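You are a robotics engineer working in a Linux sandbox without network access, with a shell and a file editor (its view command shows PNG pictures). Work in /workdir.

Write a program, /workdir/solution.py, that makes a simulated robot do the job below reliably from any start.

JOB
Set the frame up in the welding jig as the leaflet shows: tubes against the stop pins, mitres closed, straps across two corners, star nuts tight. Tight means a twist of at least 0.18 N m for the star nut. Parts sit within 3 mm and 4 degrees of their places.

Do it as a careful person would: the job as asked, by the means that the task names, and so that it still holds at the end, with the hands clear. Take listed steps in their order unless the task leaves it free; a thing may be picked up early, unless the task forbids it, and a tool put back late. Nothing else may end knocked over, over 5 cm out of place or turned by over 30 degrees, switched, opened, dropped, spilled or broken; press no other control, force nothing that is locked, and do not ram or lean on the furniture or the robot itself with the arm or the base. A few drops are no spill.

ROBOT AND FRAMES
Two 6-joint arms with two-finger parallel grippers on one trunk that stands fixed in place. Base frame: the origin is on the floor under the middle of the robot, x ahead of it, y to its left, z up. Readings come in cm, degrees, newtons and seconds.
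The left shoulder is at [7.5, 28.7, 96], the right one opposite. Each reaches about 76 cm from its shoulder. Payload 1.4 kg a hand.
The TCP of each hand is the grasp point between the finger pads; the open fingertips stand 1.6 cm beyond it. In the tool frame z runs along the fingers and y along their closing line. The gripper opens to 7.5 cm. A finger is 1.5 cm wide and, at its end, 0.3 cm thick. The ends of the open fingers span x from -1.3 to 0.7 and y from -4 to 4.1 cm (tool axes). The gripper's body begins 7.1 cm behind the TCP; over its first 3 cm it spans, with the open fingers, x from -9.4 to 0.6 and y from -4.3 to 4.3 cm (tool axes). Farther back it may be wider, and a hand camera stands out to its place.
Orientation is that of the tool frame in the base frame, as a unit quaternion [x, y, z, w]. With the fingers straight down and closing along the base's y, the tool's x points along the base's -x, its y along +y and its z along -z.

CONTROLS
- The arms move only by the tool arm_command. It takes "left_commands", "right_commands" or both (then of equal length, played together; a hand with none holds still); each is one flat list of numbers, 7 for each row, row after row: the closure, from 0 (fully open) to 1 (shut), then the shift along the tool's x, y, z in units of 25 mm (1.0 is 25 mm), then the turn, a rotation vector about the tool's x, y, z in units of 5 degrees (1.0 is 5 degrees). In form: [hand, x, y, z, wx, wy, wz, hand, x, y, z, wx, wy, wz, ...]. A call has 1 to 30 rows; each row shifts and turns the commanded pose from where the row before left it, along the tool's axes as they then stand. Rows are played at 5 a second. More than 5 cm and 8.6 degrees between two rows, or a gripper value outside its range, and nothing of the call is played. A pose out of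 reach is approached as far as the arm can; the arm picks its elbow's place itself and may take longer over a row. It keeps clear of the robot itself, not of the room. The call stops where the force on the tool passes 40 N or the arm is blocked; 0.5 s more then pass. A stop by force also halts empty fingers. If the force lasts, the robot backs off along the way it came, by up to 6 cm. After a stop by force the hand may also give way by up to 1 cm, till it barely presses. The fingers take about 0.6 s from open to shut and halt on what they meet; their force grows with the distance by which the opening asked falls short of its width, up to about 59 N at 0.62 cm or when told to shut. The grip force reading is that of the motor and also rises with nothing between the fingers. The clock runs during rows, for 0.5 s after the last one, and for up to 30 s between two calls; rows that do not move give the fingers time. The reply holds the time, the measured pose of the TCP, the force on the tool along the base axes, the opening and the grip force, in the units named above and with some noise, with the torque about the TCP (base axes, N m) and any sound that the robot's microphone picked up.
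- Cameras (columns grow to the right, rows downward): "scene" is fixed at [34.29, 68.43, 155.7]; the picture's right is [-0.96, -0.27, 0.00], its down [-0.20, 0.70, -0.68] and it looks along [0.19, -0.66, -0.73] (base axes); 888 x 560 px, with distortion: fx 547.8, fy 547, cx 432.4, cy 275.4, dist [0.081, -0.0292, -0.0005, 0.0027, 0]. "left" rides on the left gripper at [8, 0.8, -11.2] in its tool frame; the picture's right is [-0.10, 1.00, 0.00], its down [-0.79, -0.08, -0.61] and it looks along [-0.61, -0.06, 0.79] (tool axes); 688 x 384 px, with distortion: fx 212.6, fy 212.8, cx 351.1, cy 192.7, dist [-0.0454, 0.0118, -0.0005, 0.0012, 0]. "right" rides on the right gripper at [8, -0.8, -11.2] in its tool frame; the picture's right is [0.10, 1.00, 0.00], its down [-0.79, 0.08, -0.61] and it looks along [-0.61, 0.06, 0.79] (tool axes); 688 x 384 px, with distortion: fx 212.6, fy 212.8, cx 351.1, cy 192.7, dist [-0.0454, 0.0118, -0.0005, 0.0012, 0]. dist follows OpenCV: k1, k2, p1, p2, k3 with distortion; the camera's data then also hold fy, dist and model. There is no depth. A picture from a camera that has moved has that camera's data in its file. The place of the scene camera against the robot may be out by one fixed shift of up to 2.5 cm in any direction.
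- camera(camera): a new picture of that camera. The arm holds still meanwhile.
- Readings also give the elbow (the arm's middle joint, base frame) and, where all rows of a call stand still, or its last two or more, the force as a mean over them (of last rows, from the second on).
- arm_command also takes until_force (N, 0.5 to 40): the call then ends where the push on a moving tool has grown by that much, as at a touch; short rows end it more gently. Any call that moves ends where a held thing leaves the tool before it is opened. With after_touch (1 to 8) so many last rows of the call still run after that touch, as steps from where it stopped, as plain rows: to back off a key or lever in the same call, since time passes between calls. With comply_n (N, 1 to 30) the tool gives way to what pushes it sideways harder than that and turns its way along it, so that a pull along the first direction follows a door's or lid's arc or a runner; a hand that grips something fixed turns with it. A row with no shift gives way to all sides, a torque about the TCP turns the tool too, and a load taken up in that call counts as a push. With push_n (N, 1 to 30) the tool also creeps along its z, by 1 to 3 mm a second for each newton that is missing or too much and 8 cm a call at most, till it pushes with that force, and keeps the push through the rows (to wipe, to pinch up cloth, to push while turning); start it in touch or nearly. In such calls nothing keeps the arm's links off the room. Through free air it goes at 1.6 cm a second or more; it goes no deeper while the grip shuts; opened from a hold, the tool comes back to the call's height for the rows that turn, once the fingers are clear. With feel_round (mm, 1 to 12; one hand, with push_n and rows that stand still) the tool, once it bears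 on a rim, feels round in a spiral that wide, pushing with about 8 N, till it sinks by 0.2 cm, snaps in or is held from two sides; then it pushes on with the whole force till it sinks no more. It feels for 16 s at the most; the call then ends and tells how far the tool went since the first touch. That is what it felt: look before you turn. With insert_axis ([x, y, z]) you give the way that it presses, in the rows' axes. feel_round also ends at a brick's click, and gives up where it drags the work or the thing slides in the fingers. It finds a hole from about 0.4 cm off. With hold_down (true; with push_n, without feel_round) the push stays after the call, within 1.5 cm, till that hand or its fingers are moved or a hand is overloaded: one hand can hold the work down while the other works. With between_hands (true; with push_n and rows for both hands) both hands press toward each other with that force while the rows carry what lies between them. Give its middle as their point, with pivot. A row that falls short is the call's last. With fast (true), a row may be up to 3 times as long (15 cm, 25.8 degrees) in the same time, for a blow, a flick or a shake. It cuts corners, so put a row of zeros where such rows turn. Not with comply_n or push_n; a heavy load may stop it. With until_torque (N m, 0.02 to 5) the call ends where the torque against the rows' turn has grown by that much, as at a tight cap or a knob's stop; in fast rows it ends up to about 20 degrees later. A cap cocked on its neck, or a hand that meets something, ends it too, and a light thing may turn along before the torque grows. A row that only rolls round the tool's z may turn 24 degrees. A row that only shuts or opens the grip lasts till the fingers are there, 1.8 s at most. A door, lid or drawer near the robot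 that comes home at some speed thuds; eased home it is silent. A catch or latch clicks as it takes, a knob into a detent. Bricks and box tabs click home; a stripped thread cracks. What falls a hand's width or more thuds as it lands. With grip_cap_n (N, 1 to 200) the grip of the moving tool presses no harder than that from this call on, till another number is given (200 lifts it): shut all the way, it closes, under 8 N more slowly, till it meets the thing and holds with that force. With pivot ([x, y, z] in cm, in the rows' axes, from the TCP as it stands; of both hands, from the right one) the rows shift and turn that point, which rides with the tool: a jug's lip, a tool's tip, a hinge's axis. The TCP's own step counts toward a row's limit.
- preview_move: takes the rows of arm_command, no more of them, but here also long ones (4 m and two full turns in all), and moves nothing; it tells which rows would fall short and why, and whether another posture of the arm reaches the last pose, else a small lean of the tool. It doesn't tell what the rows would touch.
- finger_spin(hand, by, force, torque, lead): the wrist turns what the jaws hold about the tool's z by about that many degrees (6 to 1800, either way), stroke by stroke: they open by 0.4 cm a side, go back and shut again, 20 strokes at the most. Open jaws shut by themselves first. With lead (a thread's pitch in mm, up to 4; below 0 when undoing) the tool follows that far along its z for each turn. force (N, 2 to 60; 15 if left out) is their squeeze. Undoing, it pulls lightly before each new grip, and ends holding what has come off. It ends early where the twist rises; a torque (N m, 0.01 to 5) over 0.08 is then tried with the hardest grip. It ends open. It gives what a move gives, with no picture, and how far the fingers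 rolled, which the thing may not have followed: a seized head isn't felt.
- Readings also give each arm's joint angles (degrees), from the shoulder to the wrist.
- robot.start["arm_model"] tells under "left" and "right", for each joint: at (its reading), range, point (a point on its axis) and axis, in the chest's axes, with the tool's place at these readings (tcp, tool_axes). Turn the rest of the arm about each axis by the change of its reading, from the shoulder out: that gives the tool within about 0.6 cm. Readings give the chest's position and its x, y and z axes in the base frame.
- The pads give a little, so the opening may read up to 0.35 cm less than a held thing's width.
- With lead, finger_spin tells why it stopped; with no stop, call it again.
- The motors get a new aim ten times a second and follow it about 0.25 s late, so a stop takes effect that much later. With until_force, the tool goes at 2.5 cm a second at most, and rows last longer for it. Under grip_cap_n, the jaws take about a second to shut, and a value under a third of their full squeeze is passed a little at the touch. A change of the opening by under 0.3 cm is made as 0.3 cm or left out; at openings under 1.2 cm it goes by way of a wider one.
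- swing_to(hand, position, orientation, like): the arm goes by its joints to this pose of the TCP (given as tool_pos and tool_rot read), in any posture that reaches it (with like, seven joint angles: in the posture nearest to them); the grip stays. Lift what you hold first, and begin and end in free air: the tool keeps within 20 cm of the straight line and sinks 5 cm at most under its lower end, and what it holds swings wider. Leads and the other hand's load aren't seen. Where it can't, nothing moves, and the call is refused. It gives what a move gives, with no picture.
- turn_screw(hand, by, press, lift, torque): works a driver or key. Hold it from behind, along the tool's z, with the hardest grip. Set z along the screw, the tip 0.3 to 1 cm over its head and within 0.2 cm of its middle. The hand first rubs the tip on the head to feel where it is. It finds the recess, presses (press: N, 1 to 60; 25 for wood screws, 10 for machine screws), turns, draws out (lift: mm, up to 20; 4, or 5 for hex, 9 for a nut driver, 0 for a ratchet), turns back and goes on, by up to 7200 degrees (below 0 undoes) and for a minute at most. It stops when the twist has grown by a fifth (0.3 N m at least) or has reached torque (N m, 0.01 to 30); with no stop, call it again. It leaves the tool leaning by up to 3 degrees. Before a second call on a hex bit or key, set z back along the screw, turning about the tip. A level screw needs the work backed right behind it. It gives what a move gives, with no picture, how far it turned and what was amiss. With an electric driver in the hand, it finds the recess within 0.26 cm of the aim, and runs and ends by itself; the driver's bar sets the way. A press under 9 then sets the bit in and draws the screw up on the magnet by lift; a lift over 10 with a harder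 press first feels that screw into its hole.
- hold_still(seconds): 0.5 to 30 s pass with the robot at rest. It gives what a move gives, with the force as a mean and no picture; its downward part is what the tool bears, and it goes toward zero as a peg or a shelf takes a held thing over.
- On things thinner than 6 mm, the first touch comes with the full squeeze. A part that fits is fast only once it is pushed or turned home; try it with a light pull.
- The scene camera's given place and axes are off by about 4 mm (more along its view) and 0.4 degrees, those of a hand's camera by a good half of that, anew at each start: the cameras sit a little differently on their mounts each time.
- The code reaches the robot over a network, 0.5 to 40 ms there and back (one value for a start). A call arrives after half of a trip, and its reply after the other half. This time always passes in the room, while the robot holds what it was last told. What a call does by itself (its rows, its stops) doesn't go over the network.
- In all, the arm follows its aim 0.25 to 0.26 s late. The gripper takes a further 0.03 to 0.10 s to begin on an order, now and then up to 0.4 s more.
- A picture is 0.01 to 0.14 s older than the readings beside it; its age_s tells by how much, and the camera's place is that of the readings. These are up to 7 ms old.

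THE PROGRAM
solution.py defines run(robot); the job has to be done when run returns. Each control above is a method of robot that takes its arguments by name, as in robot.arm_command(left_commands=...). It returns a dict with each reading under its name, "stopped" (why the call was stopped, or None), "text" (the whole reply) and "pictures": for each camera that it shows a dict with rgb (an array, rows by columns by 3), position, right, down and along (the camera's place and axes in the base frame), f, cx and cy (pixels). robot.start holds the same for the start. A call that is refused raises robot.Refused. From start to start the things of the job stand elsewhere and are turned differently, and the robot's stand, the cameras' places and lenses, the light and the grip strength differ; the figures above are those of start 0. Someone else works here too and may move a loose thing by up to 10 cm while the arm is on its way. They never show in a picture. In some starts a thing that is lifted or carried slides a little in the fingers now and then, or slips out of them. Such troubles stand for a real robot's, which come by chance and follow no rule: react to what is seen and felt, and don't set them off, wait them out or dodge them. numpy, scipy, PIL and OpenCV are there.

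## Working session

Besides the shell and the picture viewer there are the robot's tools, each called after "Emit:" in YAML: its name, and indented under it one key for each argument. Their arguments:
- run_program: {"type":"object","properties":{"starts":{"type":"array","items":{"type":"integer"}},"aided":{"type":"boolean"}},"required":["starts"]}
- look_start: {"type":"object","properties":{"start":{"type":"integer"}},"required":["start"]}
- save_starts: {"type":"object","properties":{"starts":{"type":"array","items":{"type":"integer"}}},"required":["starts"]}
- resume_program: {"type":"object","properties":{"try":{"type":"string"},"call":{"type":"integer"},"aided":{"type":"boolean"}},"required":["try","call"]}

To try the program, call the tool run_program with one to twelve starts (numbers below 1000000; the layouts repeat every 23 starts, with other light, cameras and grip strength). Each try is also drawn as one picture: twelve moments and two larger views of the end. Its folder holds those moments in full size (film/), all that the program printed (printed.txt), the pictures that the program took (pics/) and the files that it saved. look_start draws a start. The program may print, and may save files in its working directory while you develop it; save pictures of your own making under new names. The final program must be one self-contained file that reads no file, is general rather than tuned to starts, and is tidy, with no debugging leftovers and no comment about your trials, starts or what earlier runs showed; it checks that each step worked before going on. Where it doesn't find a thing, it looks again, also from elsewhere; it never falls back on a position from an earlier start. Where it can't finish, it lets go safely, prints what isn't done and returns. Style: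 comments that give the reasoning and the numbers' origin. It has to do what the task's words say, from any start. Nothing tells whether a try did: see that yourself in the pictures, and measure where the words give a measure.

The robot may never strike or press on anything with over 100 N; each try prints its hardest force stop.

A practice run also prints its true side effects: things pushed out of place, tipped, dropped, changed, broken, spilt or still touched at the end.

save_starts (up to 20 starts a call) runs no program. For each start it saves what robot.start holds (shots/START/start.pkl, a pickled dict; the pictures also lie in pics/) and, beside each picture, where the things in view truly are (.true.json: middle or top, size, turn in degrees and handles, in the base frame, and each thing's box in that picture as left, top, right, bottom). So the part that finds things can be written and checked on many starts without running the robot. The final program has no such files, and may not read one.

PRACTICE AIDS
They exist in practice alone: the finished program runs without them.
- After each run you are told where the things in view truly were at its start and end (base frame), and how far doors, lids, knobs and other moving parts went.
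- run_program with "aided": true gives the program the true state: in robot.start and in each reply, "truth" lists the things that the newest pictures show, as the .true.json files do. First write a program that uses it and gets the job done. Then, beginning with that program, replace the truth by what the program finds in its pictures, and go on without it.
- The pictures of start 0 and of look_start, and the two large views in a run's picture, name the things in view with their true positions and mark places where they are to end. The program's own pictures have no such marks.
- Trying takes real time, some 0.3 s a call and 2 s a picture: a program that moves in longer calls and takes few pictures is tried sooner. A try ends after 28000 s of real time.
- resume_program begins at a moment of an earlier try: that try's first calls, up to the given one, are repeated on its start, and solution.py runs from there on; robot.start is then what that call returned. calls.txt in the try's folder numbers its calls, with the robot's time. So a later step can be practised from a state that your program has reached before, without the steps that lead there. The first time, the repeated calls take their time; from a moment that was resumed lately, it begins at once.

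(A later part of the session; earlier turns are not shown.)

View /tmp/a.png

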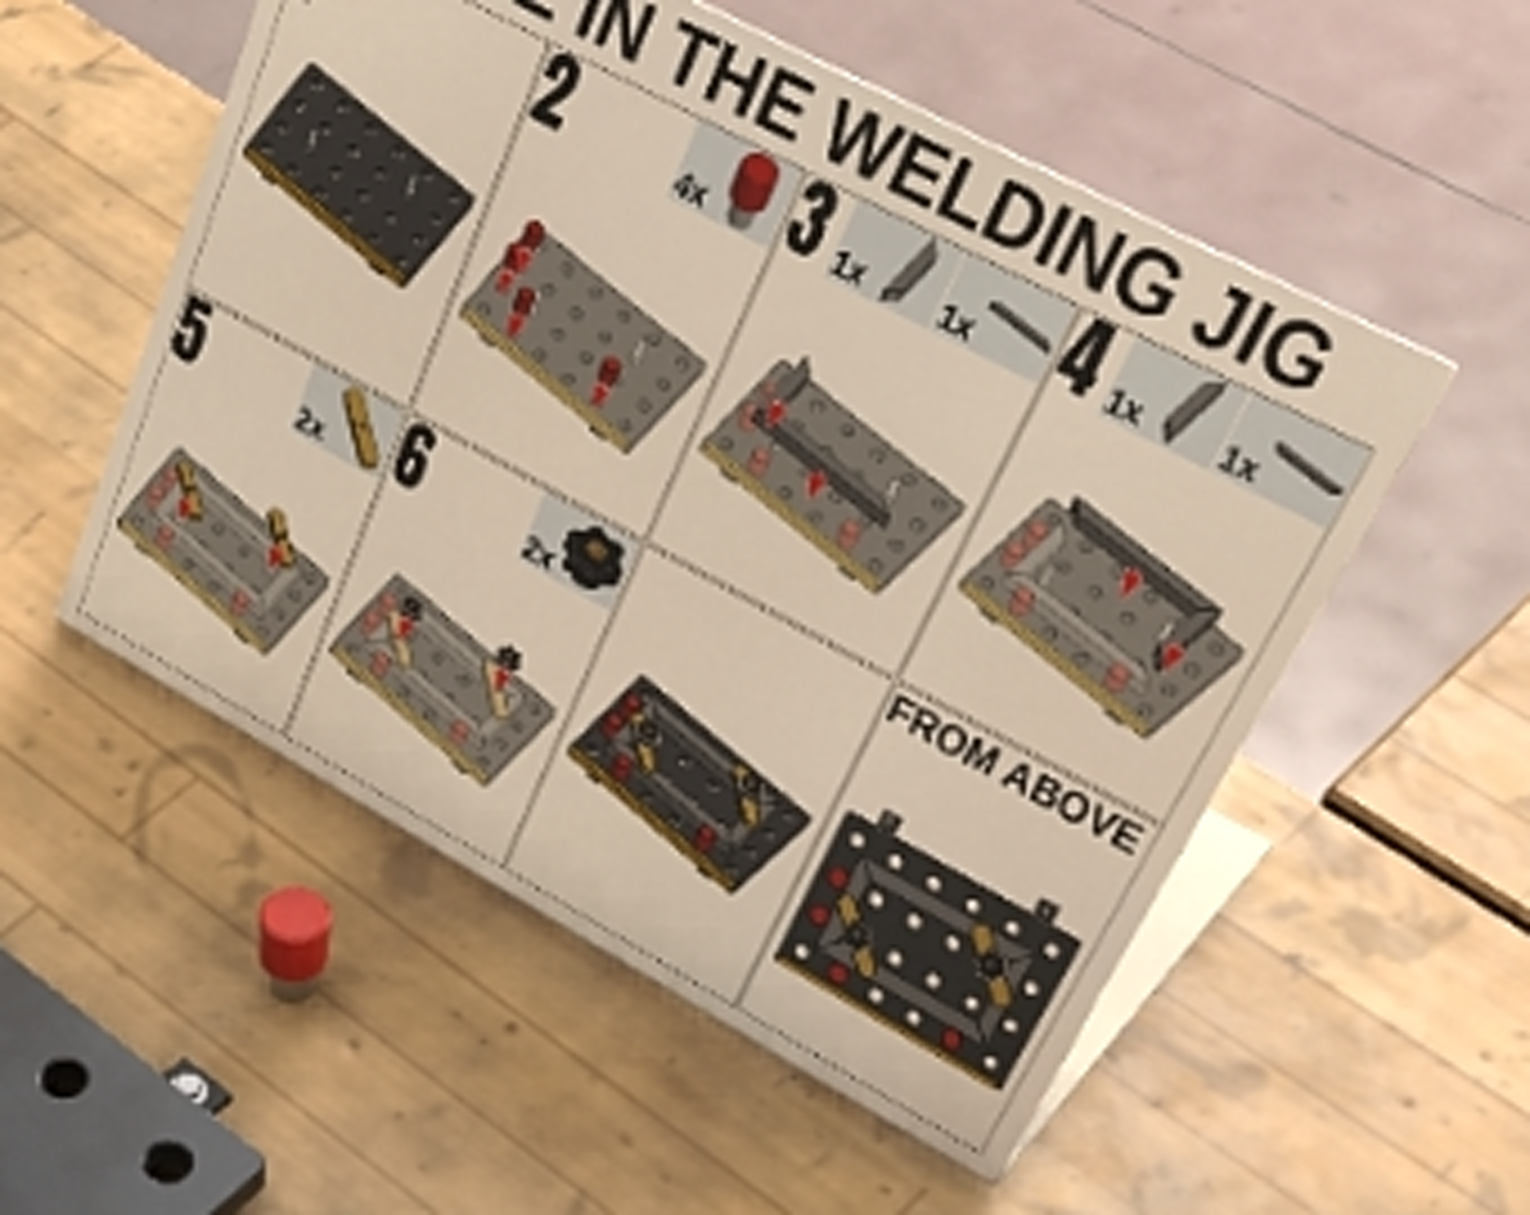

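View /tmp/b.png

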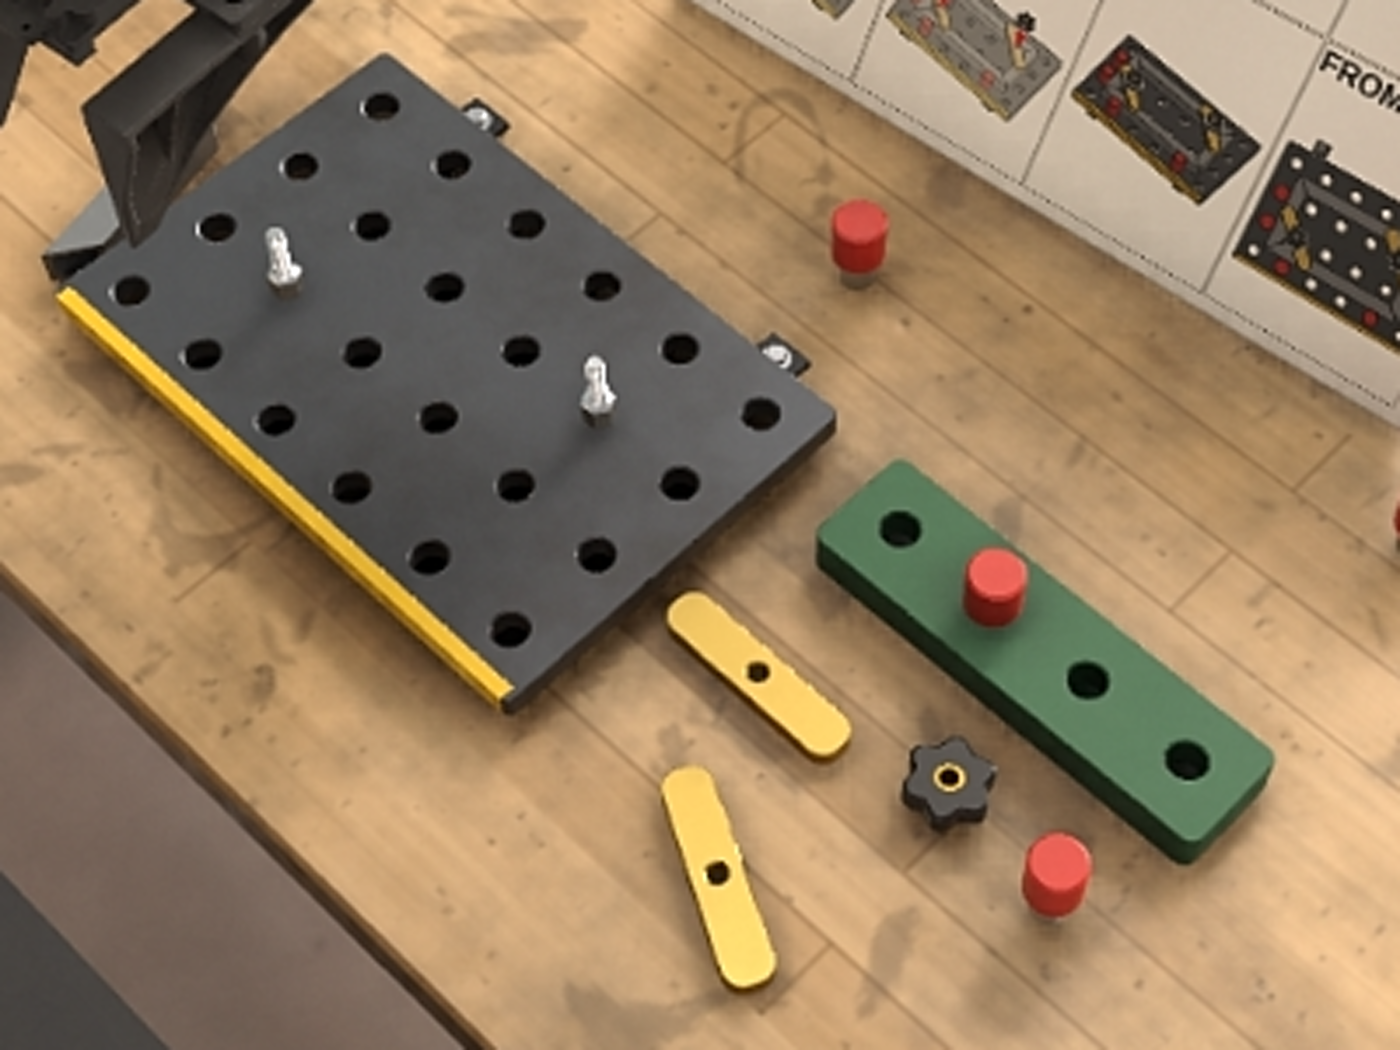

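View /workdir/runs/003_start9/pics/000_scene.png

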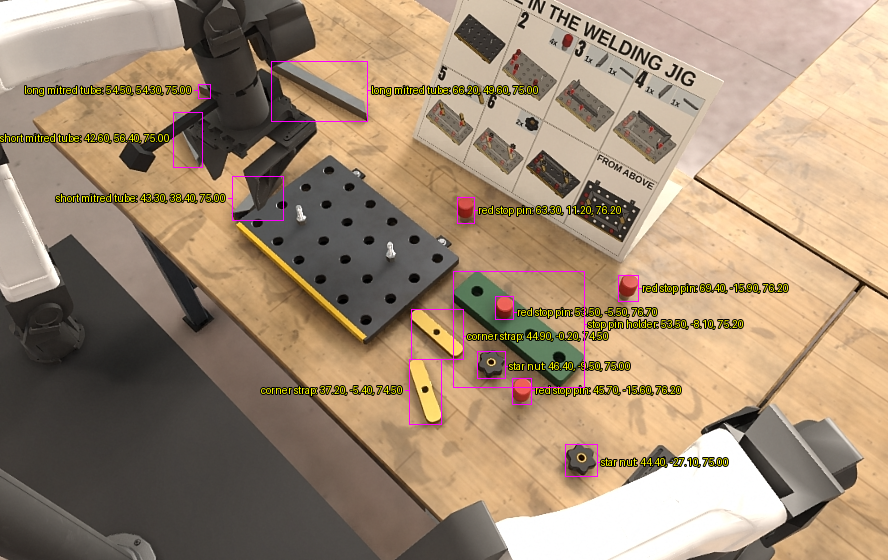

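View /tmp/m2.png

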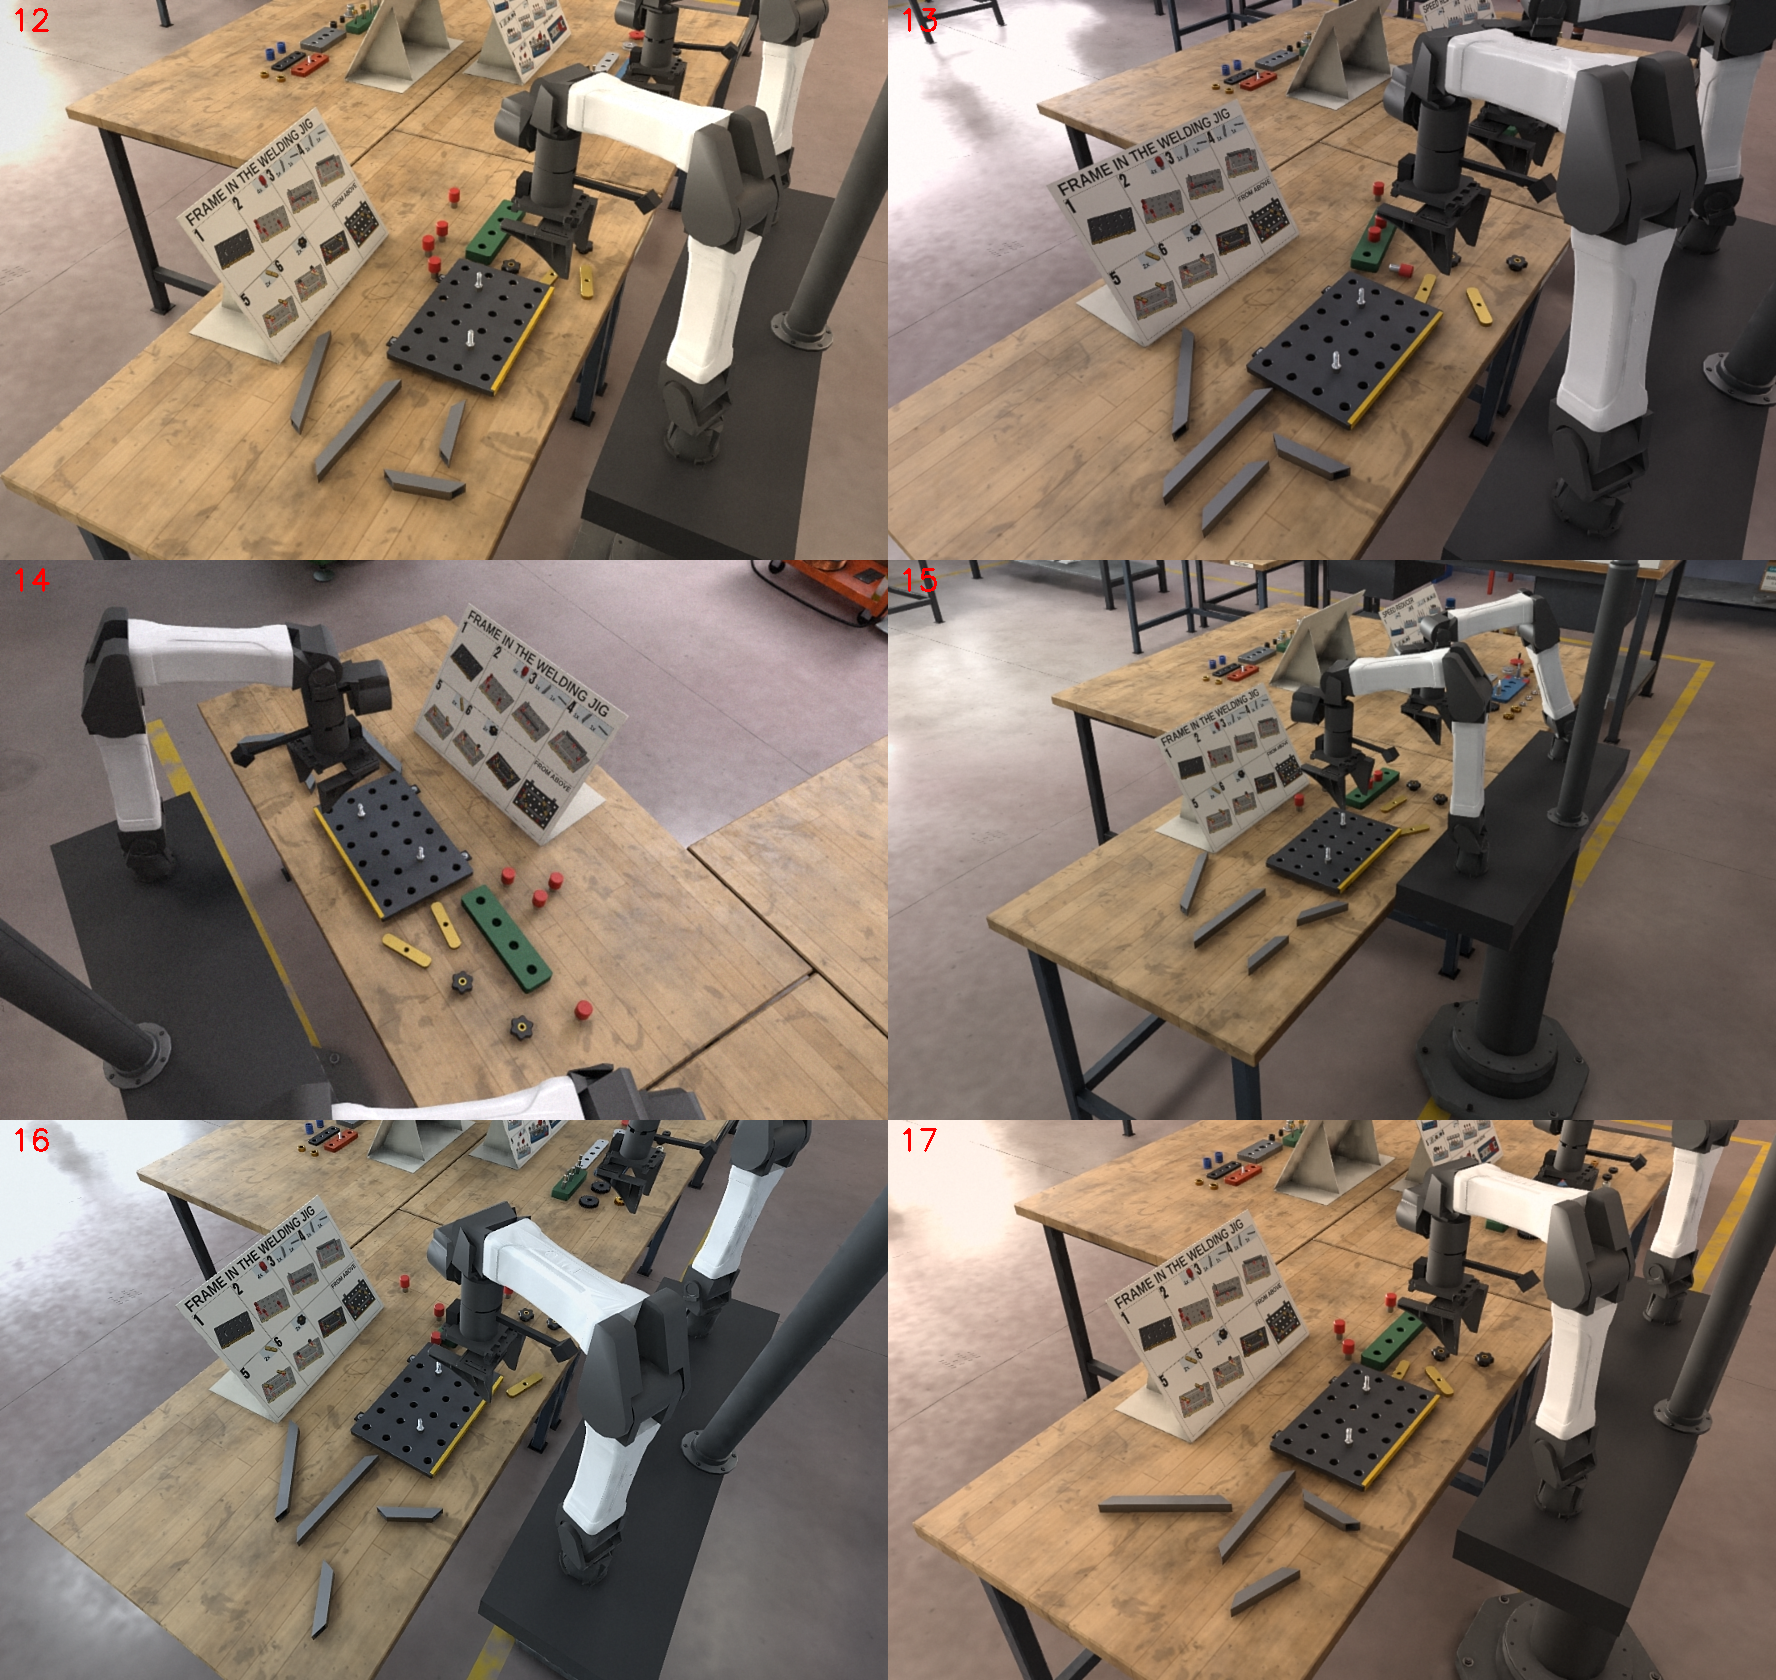

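View /tmp/m3.png

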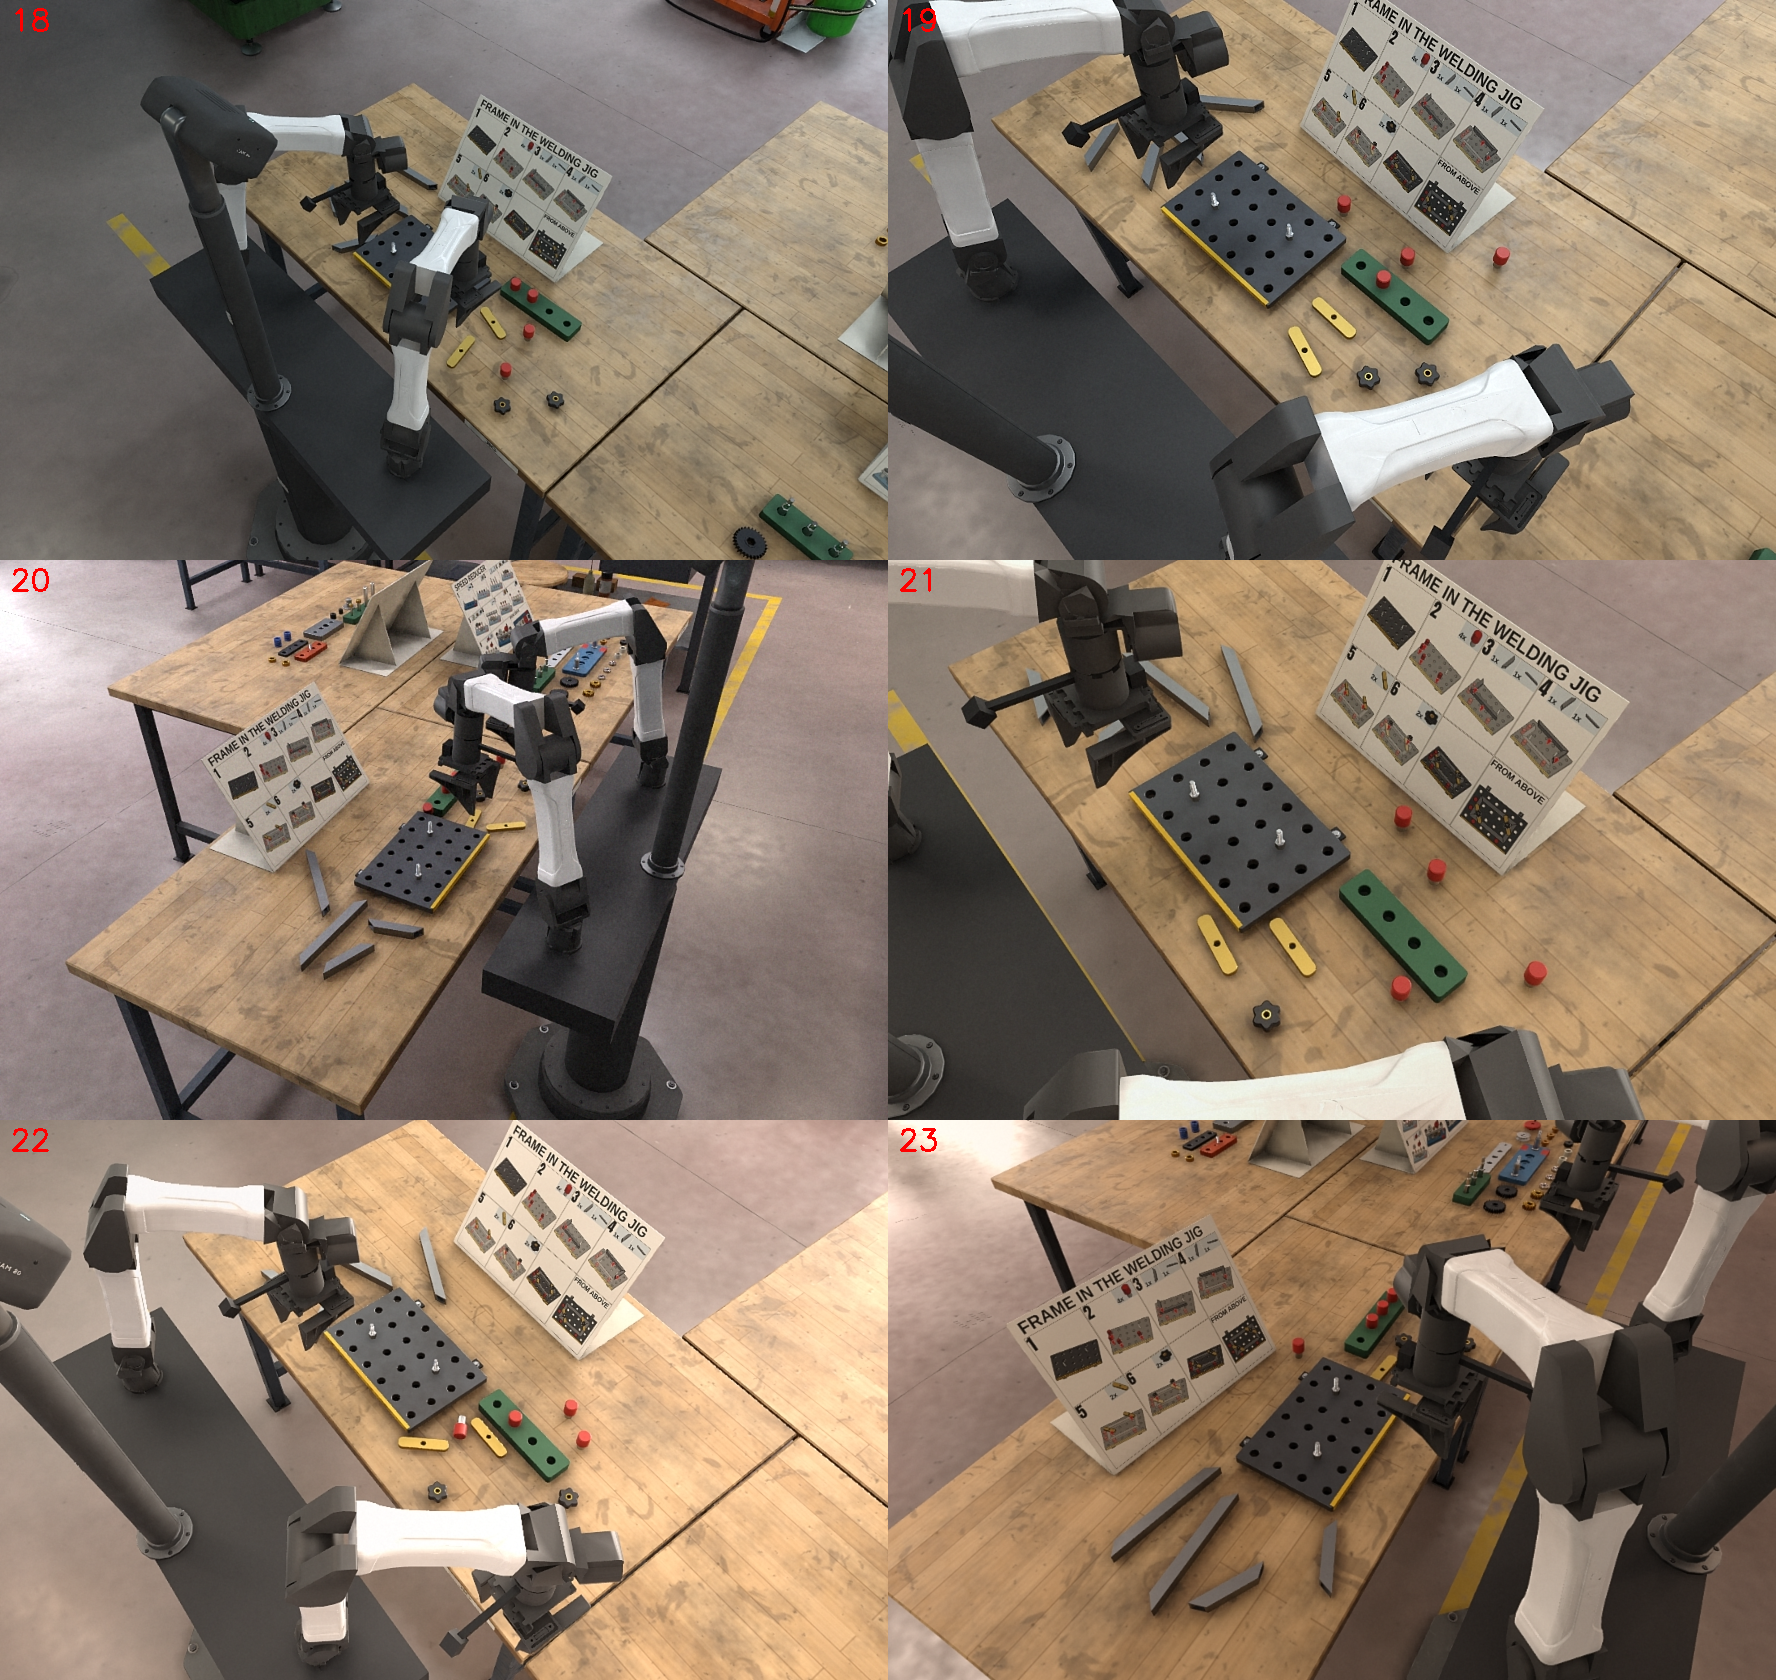

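```bash
mkdir -p /workdir/dev && cd /workdir/dev && cat > kin0.py <<'E'
import pickle,numpy as np
from scipy.spatial.transform import Rotation as Rot
for st in (0,5,9):
  s=pickle.load(open(f'../shots/{st}/start.pkl','rb'))
  for side in ('left','right'):
    m=s['arm_model'][side]
    P=np.array(m['point']);A=np.array(m['axis']);q=np.array(m['at'])
    R=np.array(m['tool_axes']).T; tcp=np.array(m['tcp'])
    n=A[1]; rad=np.cross(n,[0,0,1])
    def pl(p): d=p-P[0]; return np.round([d@rad,d@n,p[2]],2)
    # wrist centre
    M=np.array([A[5],-A[6]]).T; t=np.linalg.lstsq(M,P[6]-P[5],rcond=None)[0]; W=P[5]+t[0]*A[5]
    up=P[3]-P[1]; fo=P[4]-P[3]; l4=W-P[4]
    ang=lambda v:np.degrees(np.arctan2(v@rad,v[2]))
    print(st,side,'sh',pl(P[1]),'L',np.round([np.linalg.norm(v-(v@n)*n) for v in (up,fo,l4)],3),'off',np.round([ang(up)-q[1],ang(fo)-q[1]-q[3],(ang(l4)-q[1]-q[3]-q[4]+180)%360-180],2),'W',pl(W),'W in tool',np.round(R.T@(W-tcp),2),'az',round(np.degrees(np.arctan2(rad[1],rad[0])),2),q[0])
E
python3 kin0.py
```

```text
0 left sh [ 2. -0.  0.] L [26.398 25.219  7.409] off [  0.02 -13.79  -0.04] W [32.72  0.   21.77] W in tool [ -4.4    0.   -16.63] az -41.7 41.7
0 right sh [2.   0.01 0.  ] L [26.4   25.221  7.399] off [  0.   -13.77   0.03] W [29.19 -0.   21.83] W in tool [ -4.4   -0.   -16.64] az -39.88 -39.88
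5 left sh [ 2. -0.  0.] L [26.404 25.224  7.409] off [ 1.000e-02 -1.376e+01 -3.000e-02] W [35.42  0.   19.07] W in tool [ -4.41  -0.   -16.62] az -32.71 32.71
5 right sh [2.01 0.   0.  ] L [26.396 25.218  7.391] off [ -0.   -13.75  -0.05] W [35.41 -0.   19.03] W in tool [ -4.4    0.   -16.64] az 32.49 32.49
9 left sh [ 2. -0.  0.] L [26.399 25.221  7.407] off [ -0.   -13.77   0.02] W [31.89  0.   21.64] W in tool [ -4.39   0.   -16.63] az -14.13 14.13
9 right sh [2. 0. 0.] L [26.396 25.224  7.399] off [ 1.000e-02 -1.377e+01 -3.000e-02] W [ 3.001e+01 -1.000e-02  1.859e+01] W in tool [-4.400e+00 -1.000e-02 -1.663e+01] az -20.0 -20.0
```

```bash
cd /workdir/dev && cat > base0.py <<'E'
import pickle, time
import numpy as np, cv2
from scipy.spatial.transform import Rotation as Rot
D=np.pi/180
def rx(a): c,s=np.cos(a*D),np.sin(a*D); return np.array([[1,0,0],[0,c,-s],[0,s,c]])
def ry(a): c,s=np.cos(a*D),np.sin(a*D); return np.array([[c,0,s],[0,1,0],[-s,0,c]])
def rz(a): c,s=np.cos(a*D),np.sin(a*D); return np.array([[c,-s,0],[s,c,0],[0,0,1]])
def pose(R,p): T=np.eye(4); T[:3,:3]=R; T[:3,3]=p; return T
BASE={'left':np.array([6,30,96.]),'right':np.array([6,-30,96.])}
WR=np.array([-4.4,0,-16.63])
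def canon(side,j):
    k=-1 if side=='left' else 1
    return np.array([k*j[0],j[1],j[3],j[4],k*(j[5]-90),k*j[6]])
def fk(side,q):
    az,s,e,w,b,r=q
    u=lambda a:np.array([np.sin(a*D),0,np.cos(a*D)])
    W=BASE[side]+rz(az)@(np.array([2.,0,0])+26.4*u(s)+25.22*u(s+e-13.77)+7.4*u(s+e+w))
    R=rz(az)@ry(s+e+w)@rx(b)@rz(r)
    return pose(R,W-R@WR)
def ik(side,T):
    R=T[:3,:3]; W=T[:3,3]+R@WR-BASE[side]
    az=np.arctan2(W[1],W[0])/D
    M=rz(-az)@R
    pit=np.arctan2(M[0,2],M[2,2])/D%360; b=-np.arcsin(M[1,2])/D; r=np.arctan2(M[1,0],M[1,1])/D
    a=np.hypot(W[0],W[1])-2-7.4*np.sin(pit*D); h=W[2]-7.4*np.cos(pit*D)
    c=(a*a+h*h-26.4**2-25.22**2)/(2*26.4*25.22)
    if abs(c)>1: return None
    k=np.arccos(c); s=(np.arctan2(a,h)-np.arctan2(25.22*np.sin(k),26.4+25.22*c))/D
    e=k/D+13.77
    return np.array([az,s,e,pit-s-e,b,r])
def ok(q,m=2): return q is not None and abs(q[3])<88-m and abs(q[4])<88-m and abs(q[5])<118-m and q[2]<175-m and q[1]<118-m
def down(yaw=0,tilt=0,az=0):
    """tool down, turned by yaw, fingertips leaning out by tilt toward azimuth az"""
    return rz(az)@ry(-tilt)@rz(-az)@rz(yaw)@ry(180)
def read(r,side): return pose(Rot.from_quat(r[side+'_tool_rot']).as_matrix(),r[side+'_tool_pos'])
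def diff(A,B):
    return np.round(B[:3,3]-A[:3,3],2),np.round(Rot.from_matrix(B[:3,:3]@A[:3,:3].T).as_rotvec()/D,2)
E
cat > e1.py <<'E'
def run(robot):
    log=[]
    def snap(tag,cam,r0=None):
        r=robot.camera(camera=cam); log.append((tag,cam,r)); return r
    def swing(side,T):
        try:
            r=robot.swing_to(hand=side,position=[float(v) for v in T[:3,3]],orientation=[float(v) for v in Rot.from_matrix(T[:3,:3]).as_quat()])
        except robot.Refused as e:
            print('refused',e); return None
        print('swing',side,np.round(T[:3,3],1),'err',*diff(T,read(r,side)),'t',r['clock'],r['stopped'],r[side+'_contact_force'])
        return r
    r=robot.start
    T0=read(r,'left')
    t0=time.time()
    for k in range(3):
        r=robot.arm_command(left_commands=[0,0,0,0,0,0,0])
        print('zero',*diff(T0,read(r,'left')),r['clock'],list(r['pictures']),time.time()-t0)
    print(r['text']); print(r.keys())
    for k in range(8):
        r=robot.arm_command(left_commands=[0,-0.04,0,0,0,0,0])
        print('1mm x',*diff(T0,read(r,'left')),r['clock'],time.time()-t0)
    for k in range(8):
        r=robot.arm_command(left_commands=[0,0.04,0,0,0,0,0])
        print('-1mm x',*diff(T0,read(r,'left')),r['clock'],time.time()-t0)
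    r=swing('left',pose(down(0),[30,45,100])); print(r['text'])
    snap('scene','scene'); print(time.time()-t0)
    for side in ('right','left'):
        B=BASE[side]
        for (x,y,z,yaw,tilt) in [(40,0,92,0,0),(45,0,86,0,0),(45,0,86,45,0),(45,0,86,-45,0),(45,0,86,90,0),(45,0,86,-90,0),(50,5,86,0,20),(50,-3,86,0,20),(55,0,86,0,35),(42,8,84,30,0),(42,-5,84,-30,0),(38,3,95,0,-15),(45,3,95,0,15),(45,0,86,0,0)]:
            az=np.arctan2(y-B[1],x-B[0])/D
            T=pose(down(yaw,tilt,az),[x,y,z])
            if not ok(ik(side,T)): print('no ik',side,x,y,z,yaw,tilt,ik(side,T)); continue
            r=swing(side,T)
            if r: snap('plate',side)
        swing(side,pose(down(0),[30,B[1]*1.5,100]))
    print(time.time()-t0)
    pickle.dump(log,open('log.pkl','wb'))
E
cat base0.py e1.py > ../solution.py
```

```text
(no output)
```

Emit:
run_program:
  starts: [0]
  aided: true

```text
start 0: the program ran to its end; ended at 30 s after 45 calls; force stops 0; side effects: none; picture: runs/004_start0/film.png
truly, at the start (base frame, cm): red stop pin middle [66.7, -14.1, 76.2], turned -127.0 degrees; red stop pin middle [57.0, -28.5, 76.7], turned -88.0 degrees; red stop pin middle [57.2, -33.7, 76.7], turned -88.0 degrees; red stop pin middle [57.3, -38.9, 76.7], turned -88.0 degrees; long mitred tube middle [65.0, 29.0, 75.0], turned -100.0 degrees; long mitred tube middle [56.6, 32.1, 75.0], turned -87.0 degrees; short mitred tube middle [47.5, 34.6, 75.0], turned 63.0 degrees; short mitred tube middle [37.7, 22.4, 75.0], turned -64.0 degrees; corner strap middle [41.4, -21.3, 74.5], turned 174.0 degrees; corner strap middle [49.4, -19.0, 74.5], turned -93.0 degrees; star nut middle [37.6, -34.6, 75.0], turned 10.0 degrees; star nut middle [49.3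, -28.7, 75.0], turned 119.0 degrees
truly, at the end (base frame, cm): red stop pin middle [66.7, -14.1, 76.2], turned -127.0 degrees; red stop pin middle [57.0, -28.5, 76.7], turned -88.0 degrees; red stop pin middle [57.2, -33.7, 76.7], turned -88.0 degrees; red stop pin middle [57.3, -38.9, 76.7], turned -88.0 degrees; long mitred tube middle [65.0, 29.0, 75.0], turned -100.0 degrees; long mitred tube middle [56.6, 32.1, 75.0], turned -87.0 degrees; short mitred tube middle [47.5, 34.6, 75.0], turned 63.0 degrees; short mitred tube middle [37.7, 22.4, 75.0], turned -64.0 degrees; corner strap middle [41.4, -21.3, 74.5], turned 174.0 degrees; corner strap middle [49.4, -19.0, 74.5], turned -93.0 degrees; star nut middle [37.6, -34.6, 75.0], turned 10.0 degrees; star nut middle [49.3, -28.7, 75.0], turned 119.0 degrees; stop pin holder middle [57.1, -31.1, 75.2], turned -88.0 degrees
act_force: [-0.5, 0.2, 0.4]
right_ft_torque: [0.04, 0.02, -0.03]
right_opening: 7.5
right_gripper_force: 0.1
right_joint angles: [-39.9, 4.5, 0.0, 92.7, 82.3, 90.4, -39.6]
right_elbow: [9.1, -32.62, 122.31]
chest position: [-0.03, -0.01, 96.01]
chest axes: [[1.0, 0.0001, 0.0], [-0.0001, 1.0, 0.0], [0.0, 0.0, 1.0]]
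10.491883754730225
no ik right 40 0 92 0 0 [3.79987324e+01 5.70614438e+01 3.37038556e+01 8.92347005e+01
 4.31979527e-15 3.79987324e+01]
no ik right 45 0 86 0 0 None
no ik right 45 0 86 45 0 None
swing right [45.  0. 86.] err [-0.25  0.34  0.54] [ 0.44 -0.43  0.95] t 16.9 None [-4.1, -3.0, -0.8]
no ik right 45 0 86 90 0 None
no ik right 45 0 86 -90 0 [3.32813055e+01 4.82122263e+01 6.36778030e+01 6.81099708e+01
 5.86587391e-15 1.23281306e+02]
swing right [50.  5. 86.] err [ 0.03 -0.25  0.56] [-0.37  0.18 -0.73] t 17.9 None [-2.3, -1.9, -0.4]
swing right [50. -3. 86.] err [-0.29 -0.05 -1.05] [-0.38  1.08 -0.42] t 19.0 None [0.7, 0.7, -0.4]
swing right [55.  0. 86.] err [ 0.14  0.06 -0.01] [-0.17 -0.12 -0.31] t 19.9 None [-1.2, 0.2, -0.7]
no ik right 42 8 84 30 0 None
swing right [42. -5. 84.] err [-0.05 -0.24 -0.83] [-0.43  1.06  0.09] t 20.9 None [3.3, 1.3, 0.1]
no ik right 38 3 95 0 -15 None
no ik right 45 3 95 0 15 None
no ik right 45 0 86 0 0 None
swing right [ 30. -45. 100.] err [ 0.44 -0.24 -0.17] [-0.69 -0.34 -0.11] t 22.2 None [1.4, -0.3, 1.2]
no ik left 40 0 92 0 0 [-3.79987324e+01  5.70614438e+01  3.37038556e+01  8.92347005e+01
 -4.31979527e-15 -3.79987324e+01]
no ik left 45 0 86 0 0 None
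swing left [45.  0. 86.] err [-0.2  -0.59  0.57] [-0.72 -0.67 -0.95] t 23.6 None [-3.6, 1.3, -0.5]
no ik left 45 0 86 -45 0 None
no ik left 45 0 86 90 0 [-3.32813055e+01  4.82122263e+01  6.36778030e+01  6.81099708e+01
 -5.86587391e-15 -1.23281306e+02]
no ik left 45 0 86 -90 0 None
swing left [50.  5. 86.] err [-0.01 -0.12 -0.44] [0.42 0.37 0.15] t 24.7 None [3.4, -1.5, 0.0]
swing left [50. -3. 86.] err [0.08 0.19 0.38] [-0.05 -0.62 -0.29] t 25.7 None [-3.5, 1.8, -0.5]
swing left [55.  0. 86.] err [-0.11  0.06 -1.03] [0.6  1.2  0.44] t 26.8 None [2.4, -0.9, -0.3]
swing left [42.  8. 84.] err [ 0.   -0.26 -0.39] [-0.17  0.19 -0.45] t 27.7 None [3.0, -0.9, -1.1]
no ik left 42 -5 84 -30 0 None
no ik left 38 3 95 0 -15 None
swing left [45.  3. 95.] err [ 0.01  0.16 -0.82] [0.79 0.88 0.48] t 28.7 None [-1.7, 0.6, -1.2]
no ik left 45 0 86 0 0 None
swing left [ 30.  45. 100.] err [ 0.34  0.22 -0.13] [0.69 0.   0.11] t 30.1 None [1.9, 2.3, 0.3]
28.835734367370605
```

```bash
cd /workdir; ls runs/004_start0 runs/004_start0/pics; grep -v "^right_\|^chest\|no ik\|^ [ -]*[0-9]" runs/004_start0/printed.txt | head -60 | cut -c1-260; head -5 runs/004_start0/calls.txt | cut -c1-200
```

```text
runs/004_start0:
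calls.txt
film
film.png
log.pkl
pics
printed.txt
solution.py

runs/004_start0/pics:
000_left.json
000_left.png
000_right.json
000_right.png
000_scene.json
000_scene.png
024_scene.json
024_scene.png
026_right.json
026_right.png
028_right.json
028_right.png
030_right.json
030_right.png
032_right.json
032_right.png
035_right.json
035_right.png
038_left.json
038_left.png
040_left.json
040_left.png
042_left.json
042_left.png
045_left.json
045_left.png
047_left.json
047_left.png
049_left.json
049_left.png
zero [0.01 0.01 0.  ] [0. 0. 0.] 0.8 [] 0.3696169853210449
zero [0.01 0.01 0.  ] [0. 0. 0.] 1.5 [] 0.7011802196502686
zero [0.01 0.01 0.  ] [0. 0. 0.] 2.2 [] 1.0464458465576172
clock: 2.2
left_tool_pos: [26.03, 8.04, 101.15]
left_tool_rot: [0.002, 1.0, -0.006, -0.001]
left_contact_force: [0.0, 0.4, -1.2]
left_mean force: [-0.3, 0.08, 0.15]
left_ft_torque: [-0.01, -0.02, -0.01]
left_opening: 7.5
left_gripper_force: 0.1
left_joint angles: [41.7, 12.4, 0.0, 83.6, 83.5, 89.4, 41.5]
left_elbow: [11.67, 24.91, 121.8]
left joints allow a turn about the tool's z of: [170.0, -70.0]
dict_keys(['stopped', 'text', 'clock', 'left_tool_pos', 'left_tool_rot', 'left_contact_force', 'left_mean force', 'left_ft_torque', 'left_opening', 'left_gripper_force', 'left_joint angles', 'left_elbow', 'right_tool_pos', 'right_tool_rot', 'right_contact_forc
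1mm x [0.01 0.   0.  ] [0. 0. 0.] 2.9 1.4299654960632324
1mm x [0.08 0.09 0.01] [0.   0.   0.11] 3.7 1.7960333824157715
1mm x [0.07 0.09 0.01] [0.   0.   0.11] 4.4 2.1646859645843506
1mm x [ 0.2  -0.01  0.1 ] [-0.11 -0.11  0.12] 5.1 2.516817092895508
1mm x [ 0.29 -0.03  0.09] [-0.11 -0.11  0.12] 5.8 3.3278040885925293
1mm x [0.4  0.03 0.09] [-0.11 -0.23  0.23] 6.5 3.7332265377044678
1mm x [ 0.48 -0.02  0.09] [-0.11 -0.23  0.23] 7.3 4.120173692703247
1mm x [ 0.53 -0.06 -0.03] [0.   0.   0.23] 8.0 4.4933247566223145
-1mm x [ 0.54 -0.06 -0.02] [ 0.   -0.11  0.23] 8.7 4.868330478668213
-1mm x [ 0.53 -0.06 -0.02] [0.   0.   0.23] 9.4 5.2561492919921875
-1mm x [ 0.46 -0.13  0.01] [-0.11 -0.11  0.  ] 10.2 5.644606590270996
-1mm x [ 0.47 -0.13  0.01] [-0.11 -0.11  0.  ] 10.9 6.563007116317749
-1mm x [ 0.42 -0.08 -0.09] [0.11 0.12 0.11] 11.6 6.9270875453948975
-1mm x [ 0.4  -0.08 -0.08] [ 0.11  0.11 -0.  ] 12.3 7.29277491569519
-1mm x [ 0.34 -0.08 -0.11] [ 0.11  0.11 -0.  ] 13.1 7.666668891906738
-1mm x [ 0.23 -0.02 -0.16] [ 0.23  0.34 -0.12] 13.8 8.017317295074463
swing left [ 30.  45. 100.] err [ 0.32  0.22 -0.16] [ 0.57  0.   -0.11] t 15.3 None [2.1, 1.5, 0.8]
clock: 15.3
left_tool_pos: [30.32, 45.22, 99.84]
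left_tool_rot: [0.001, 1.0, 0.005, 0.0]
left_contact_force: [2.1, 1.5, 0.8]
left_ft_torque: [0.01, 0.01, 0.0]
left_opening: 7.5
left_gripper_force: 0.1
left_joint angles: [-27.6, 11.4, 0.0, 87.8, 80.5, 90.6, -27.7]
left_elbow: [12.39, 33.29, 121.91]
10.491883754730225
swing right [45.  0. 86.] err [-0.25  0.34  0.54] [ 0.44 -0.43  0.95] t 16.9 None [-4.1, -3.0, -0.8]
swing right [50.  5. 86.] err [ 0.03 -0.25  0.56] [-0.37  0.18 -0.73] t 17.9 None [-2.3, -1.9, -0.4]
swing right [50. -3. 86.] err [-0.29 -0.05 -1.05] [-0.38  1.08 -0.42] t 19.0 None [0.7, 0.7, -0.4]
swing right [55.  0. 86.] err [ 0.14  0.06 -0.01] [-0.17 -0.12 -0.31] t 19.9 None [-1.2, 0.2, -0.7]
swing right [42. -5. 84.] err [-0.05 -0.24 -0.83] [-0.43  1.06  0.09] t 20.9 None [3.3, 1.3, 0.1]
swing right [ 30. -45. 100.] err [ 0.44 -0.24 -0.17] [-0.69 -0.34 -0.11] t 22.2 None [1.4, -0.3, 1.2]
swing left [45.  0. 86.] err [-0.2  -0.59  0.57] [-0.72 -0.67 -0.95] t 23.6 None [-3.6, 1.3, -0.5]
swing left [50.  5. 86.] err [-0.01 -0.12 -0.44] [0.42 0.37 0.15] t 24.7 None [3.4, -1.5, 0.0]
swing left [50. -3. 86.] err [0.08 0.19 0.38] [-0.05 -0.62 -0.29] t 25.7 None [-3.5, 1.8, -0.5]
swing left [55.  0. 86.] err [-0.11  0.06 -1.03] [0.6  1.2  0.44] t 26.8 None [2.4, -0.9, -0.3]
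swing left [42.  8. 84.] err [ 0.   -0.26 -0.39] [-0.17  0.19 -0.45] t 27.7 None [3.0, -0.9, -1.1]
swing left [45.  3. 95.] err [ 0.01  0.16 -0.82] [0.79 0.88 0.48] t 28.7 None [-1.7, 0.6, -1.2]
swing left [ 30.  45. 100.] err [ 0.34  0.22 -0.13] [0.69 0.   0.11] t 30.1 None [1.9, 2.3, 0.3]
28.835734367370605
1 0.8 s arm_command
2 1.5 s arm_command
3 2.2 s arm_command
4 2.9 s arm_command
5 3.7 s arm_command
```

```bash
cd /workdir/runs/004_start0/pics; python3 -c "
import cv2,numpy as np
a=[cv2.imread(f) for f in ['026_right.png','035_right.png','038_left.png','049_left.png']]
m=np.vstack([np.hstack(a[:2]),np.hstack(a[2:])])
cv2.imwrite('/tmp/a.png',cv2.resize(m,None,fx=1.3,fy=1.3,interpolation=cv2.INTER_CUBIC))
"
```

```text
(no output)
```

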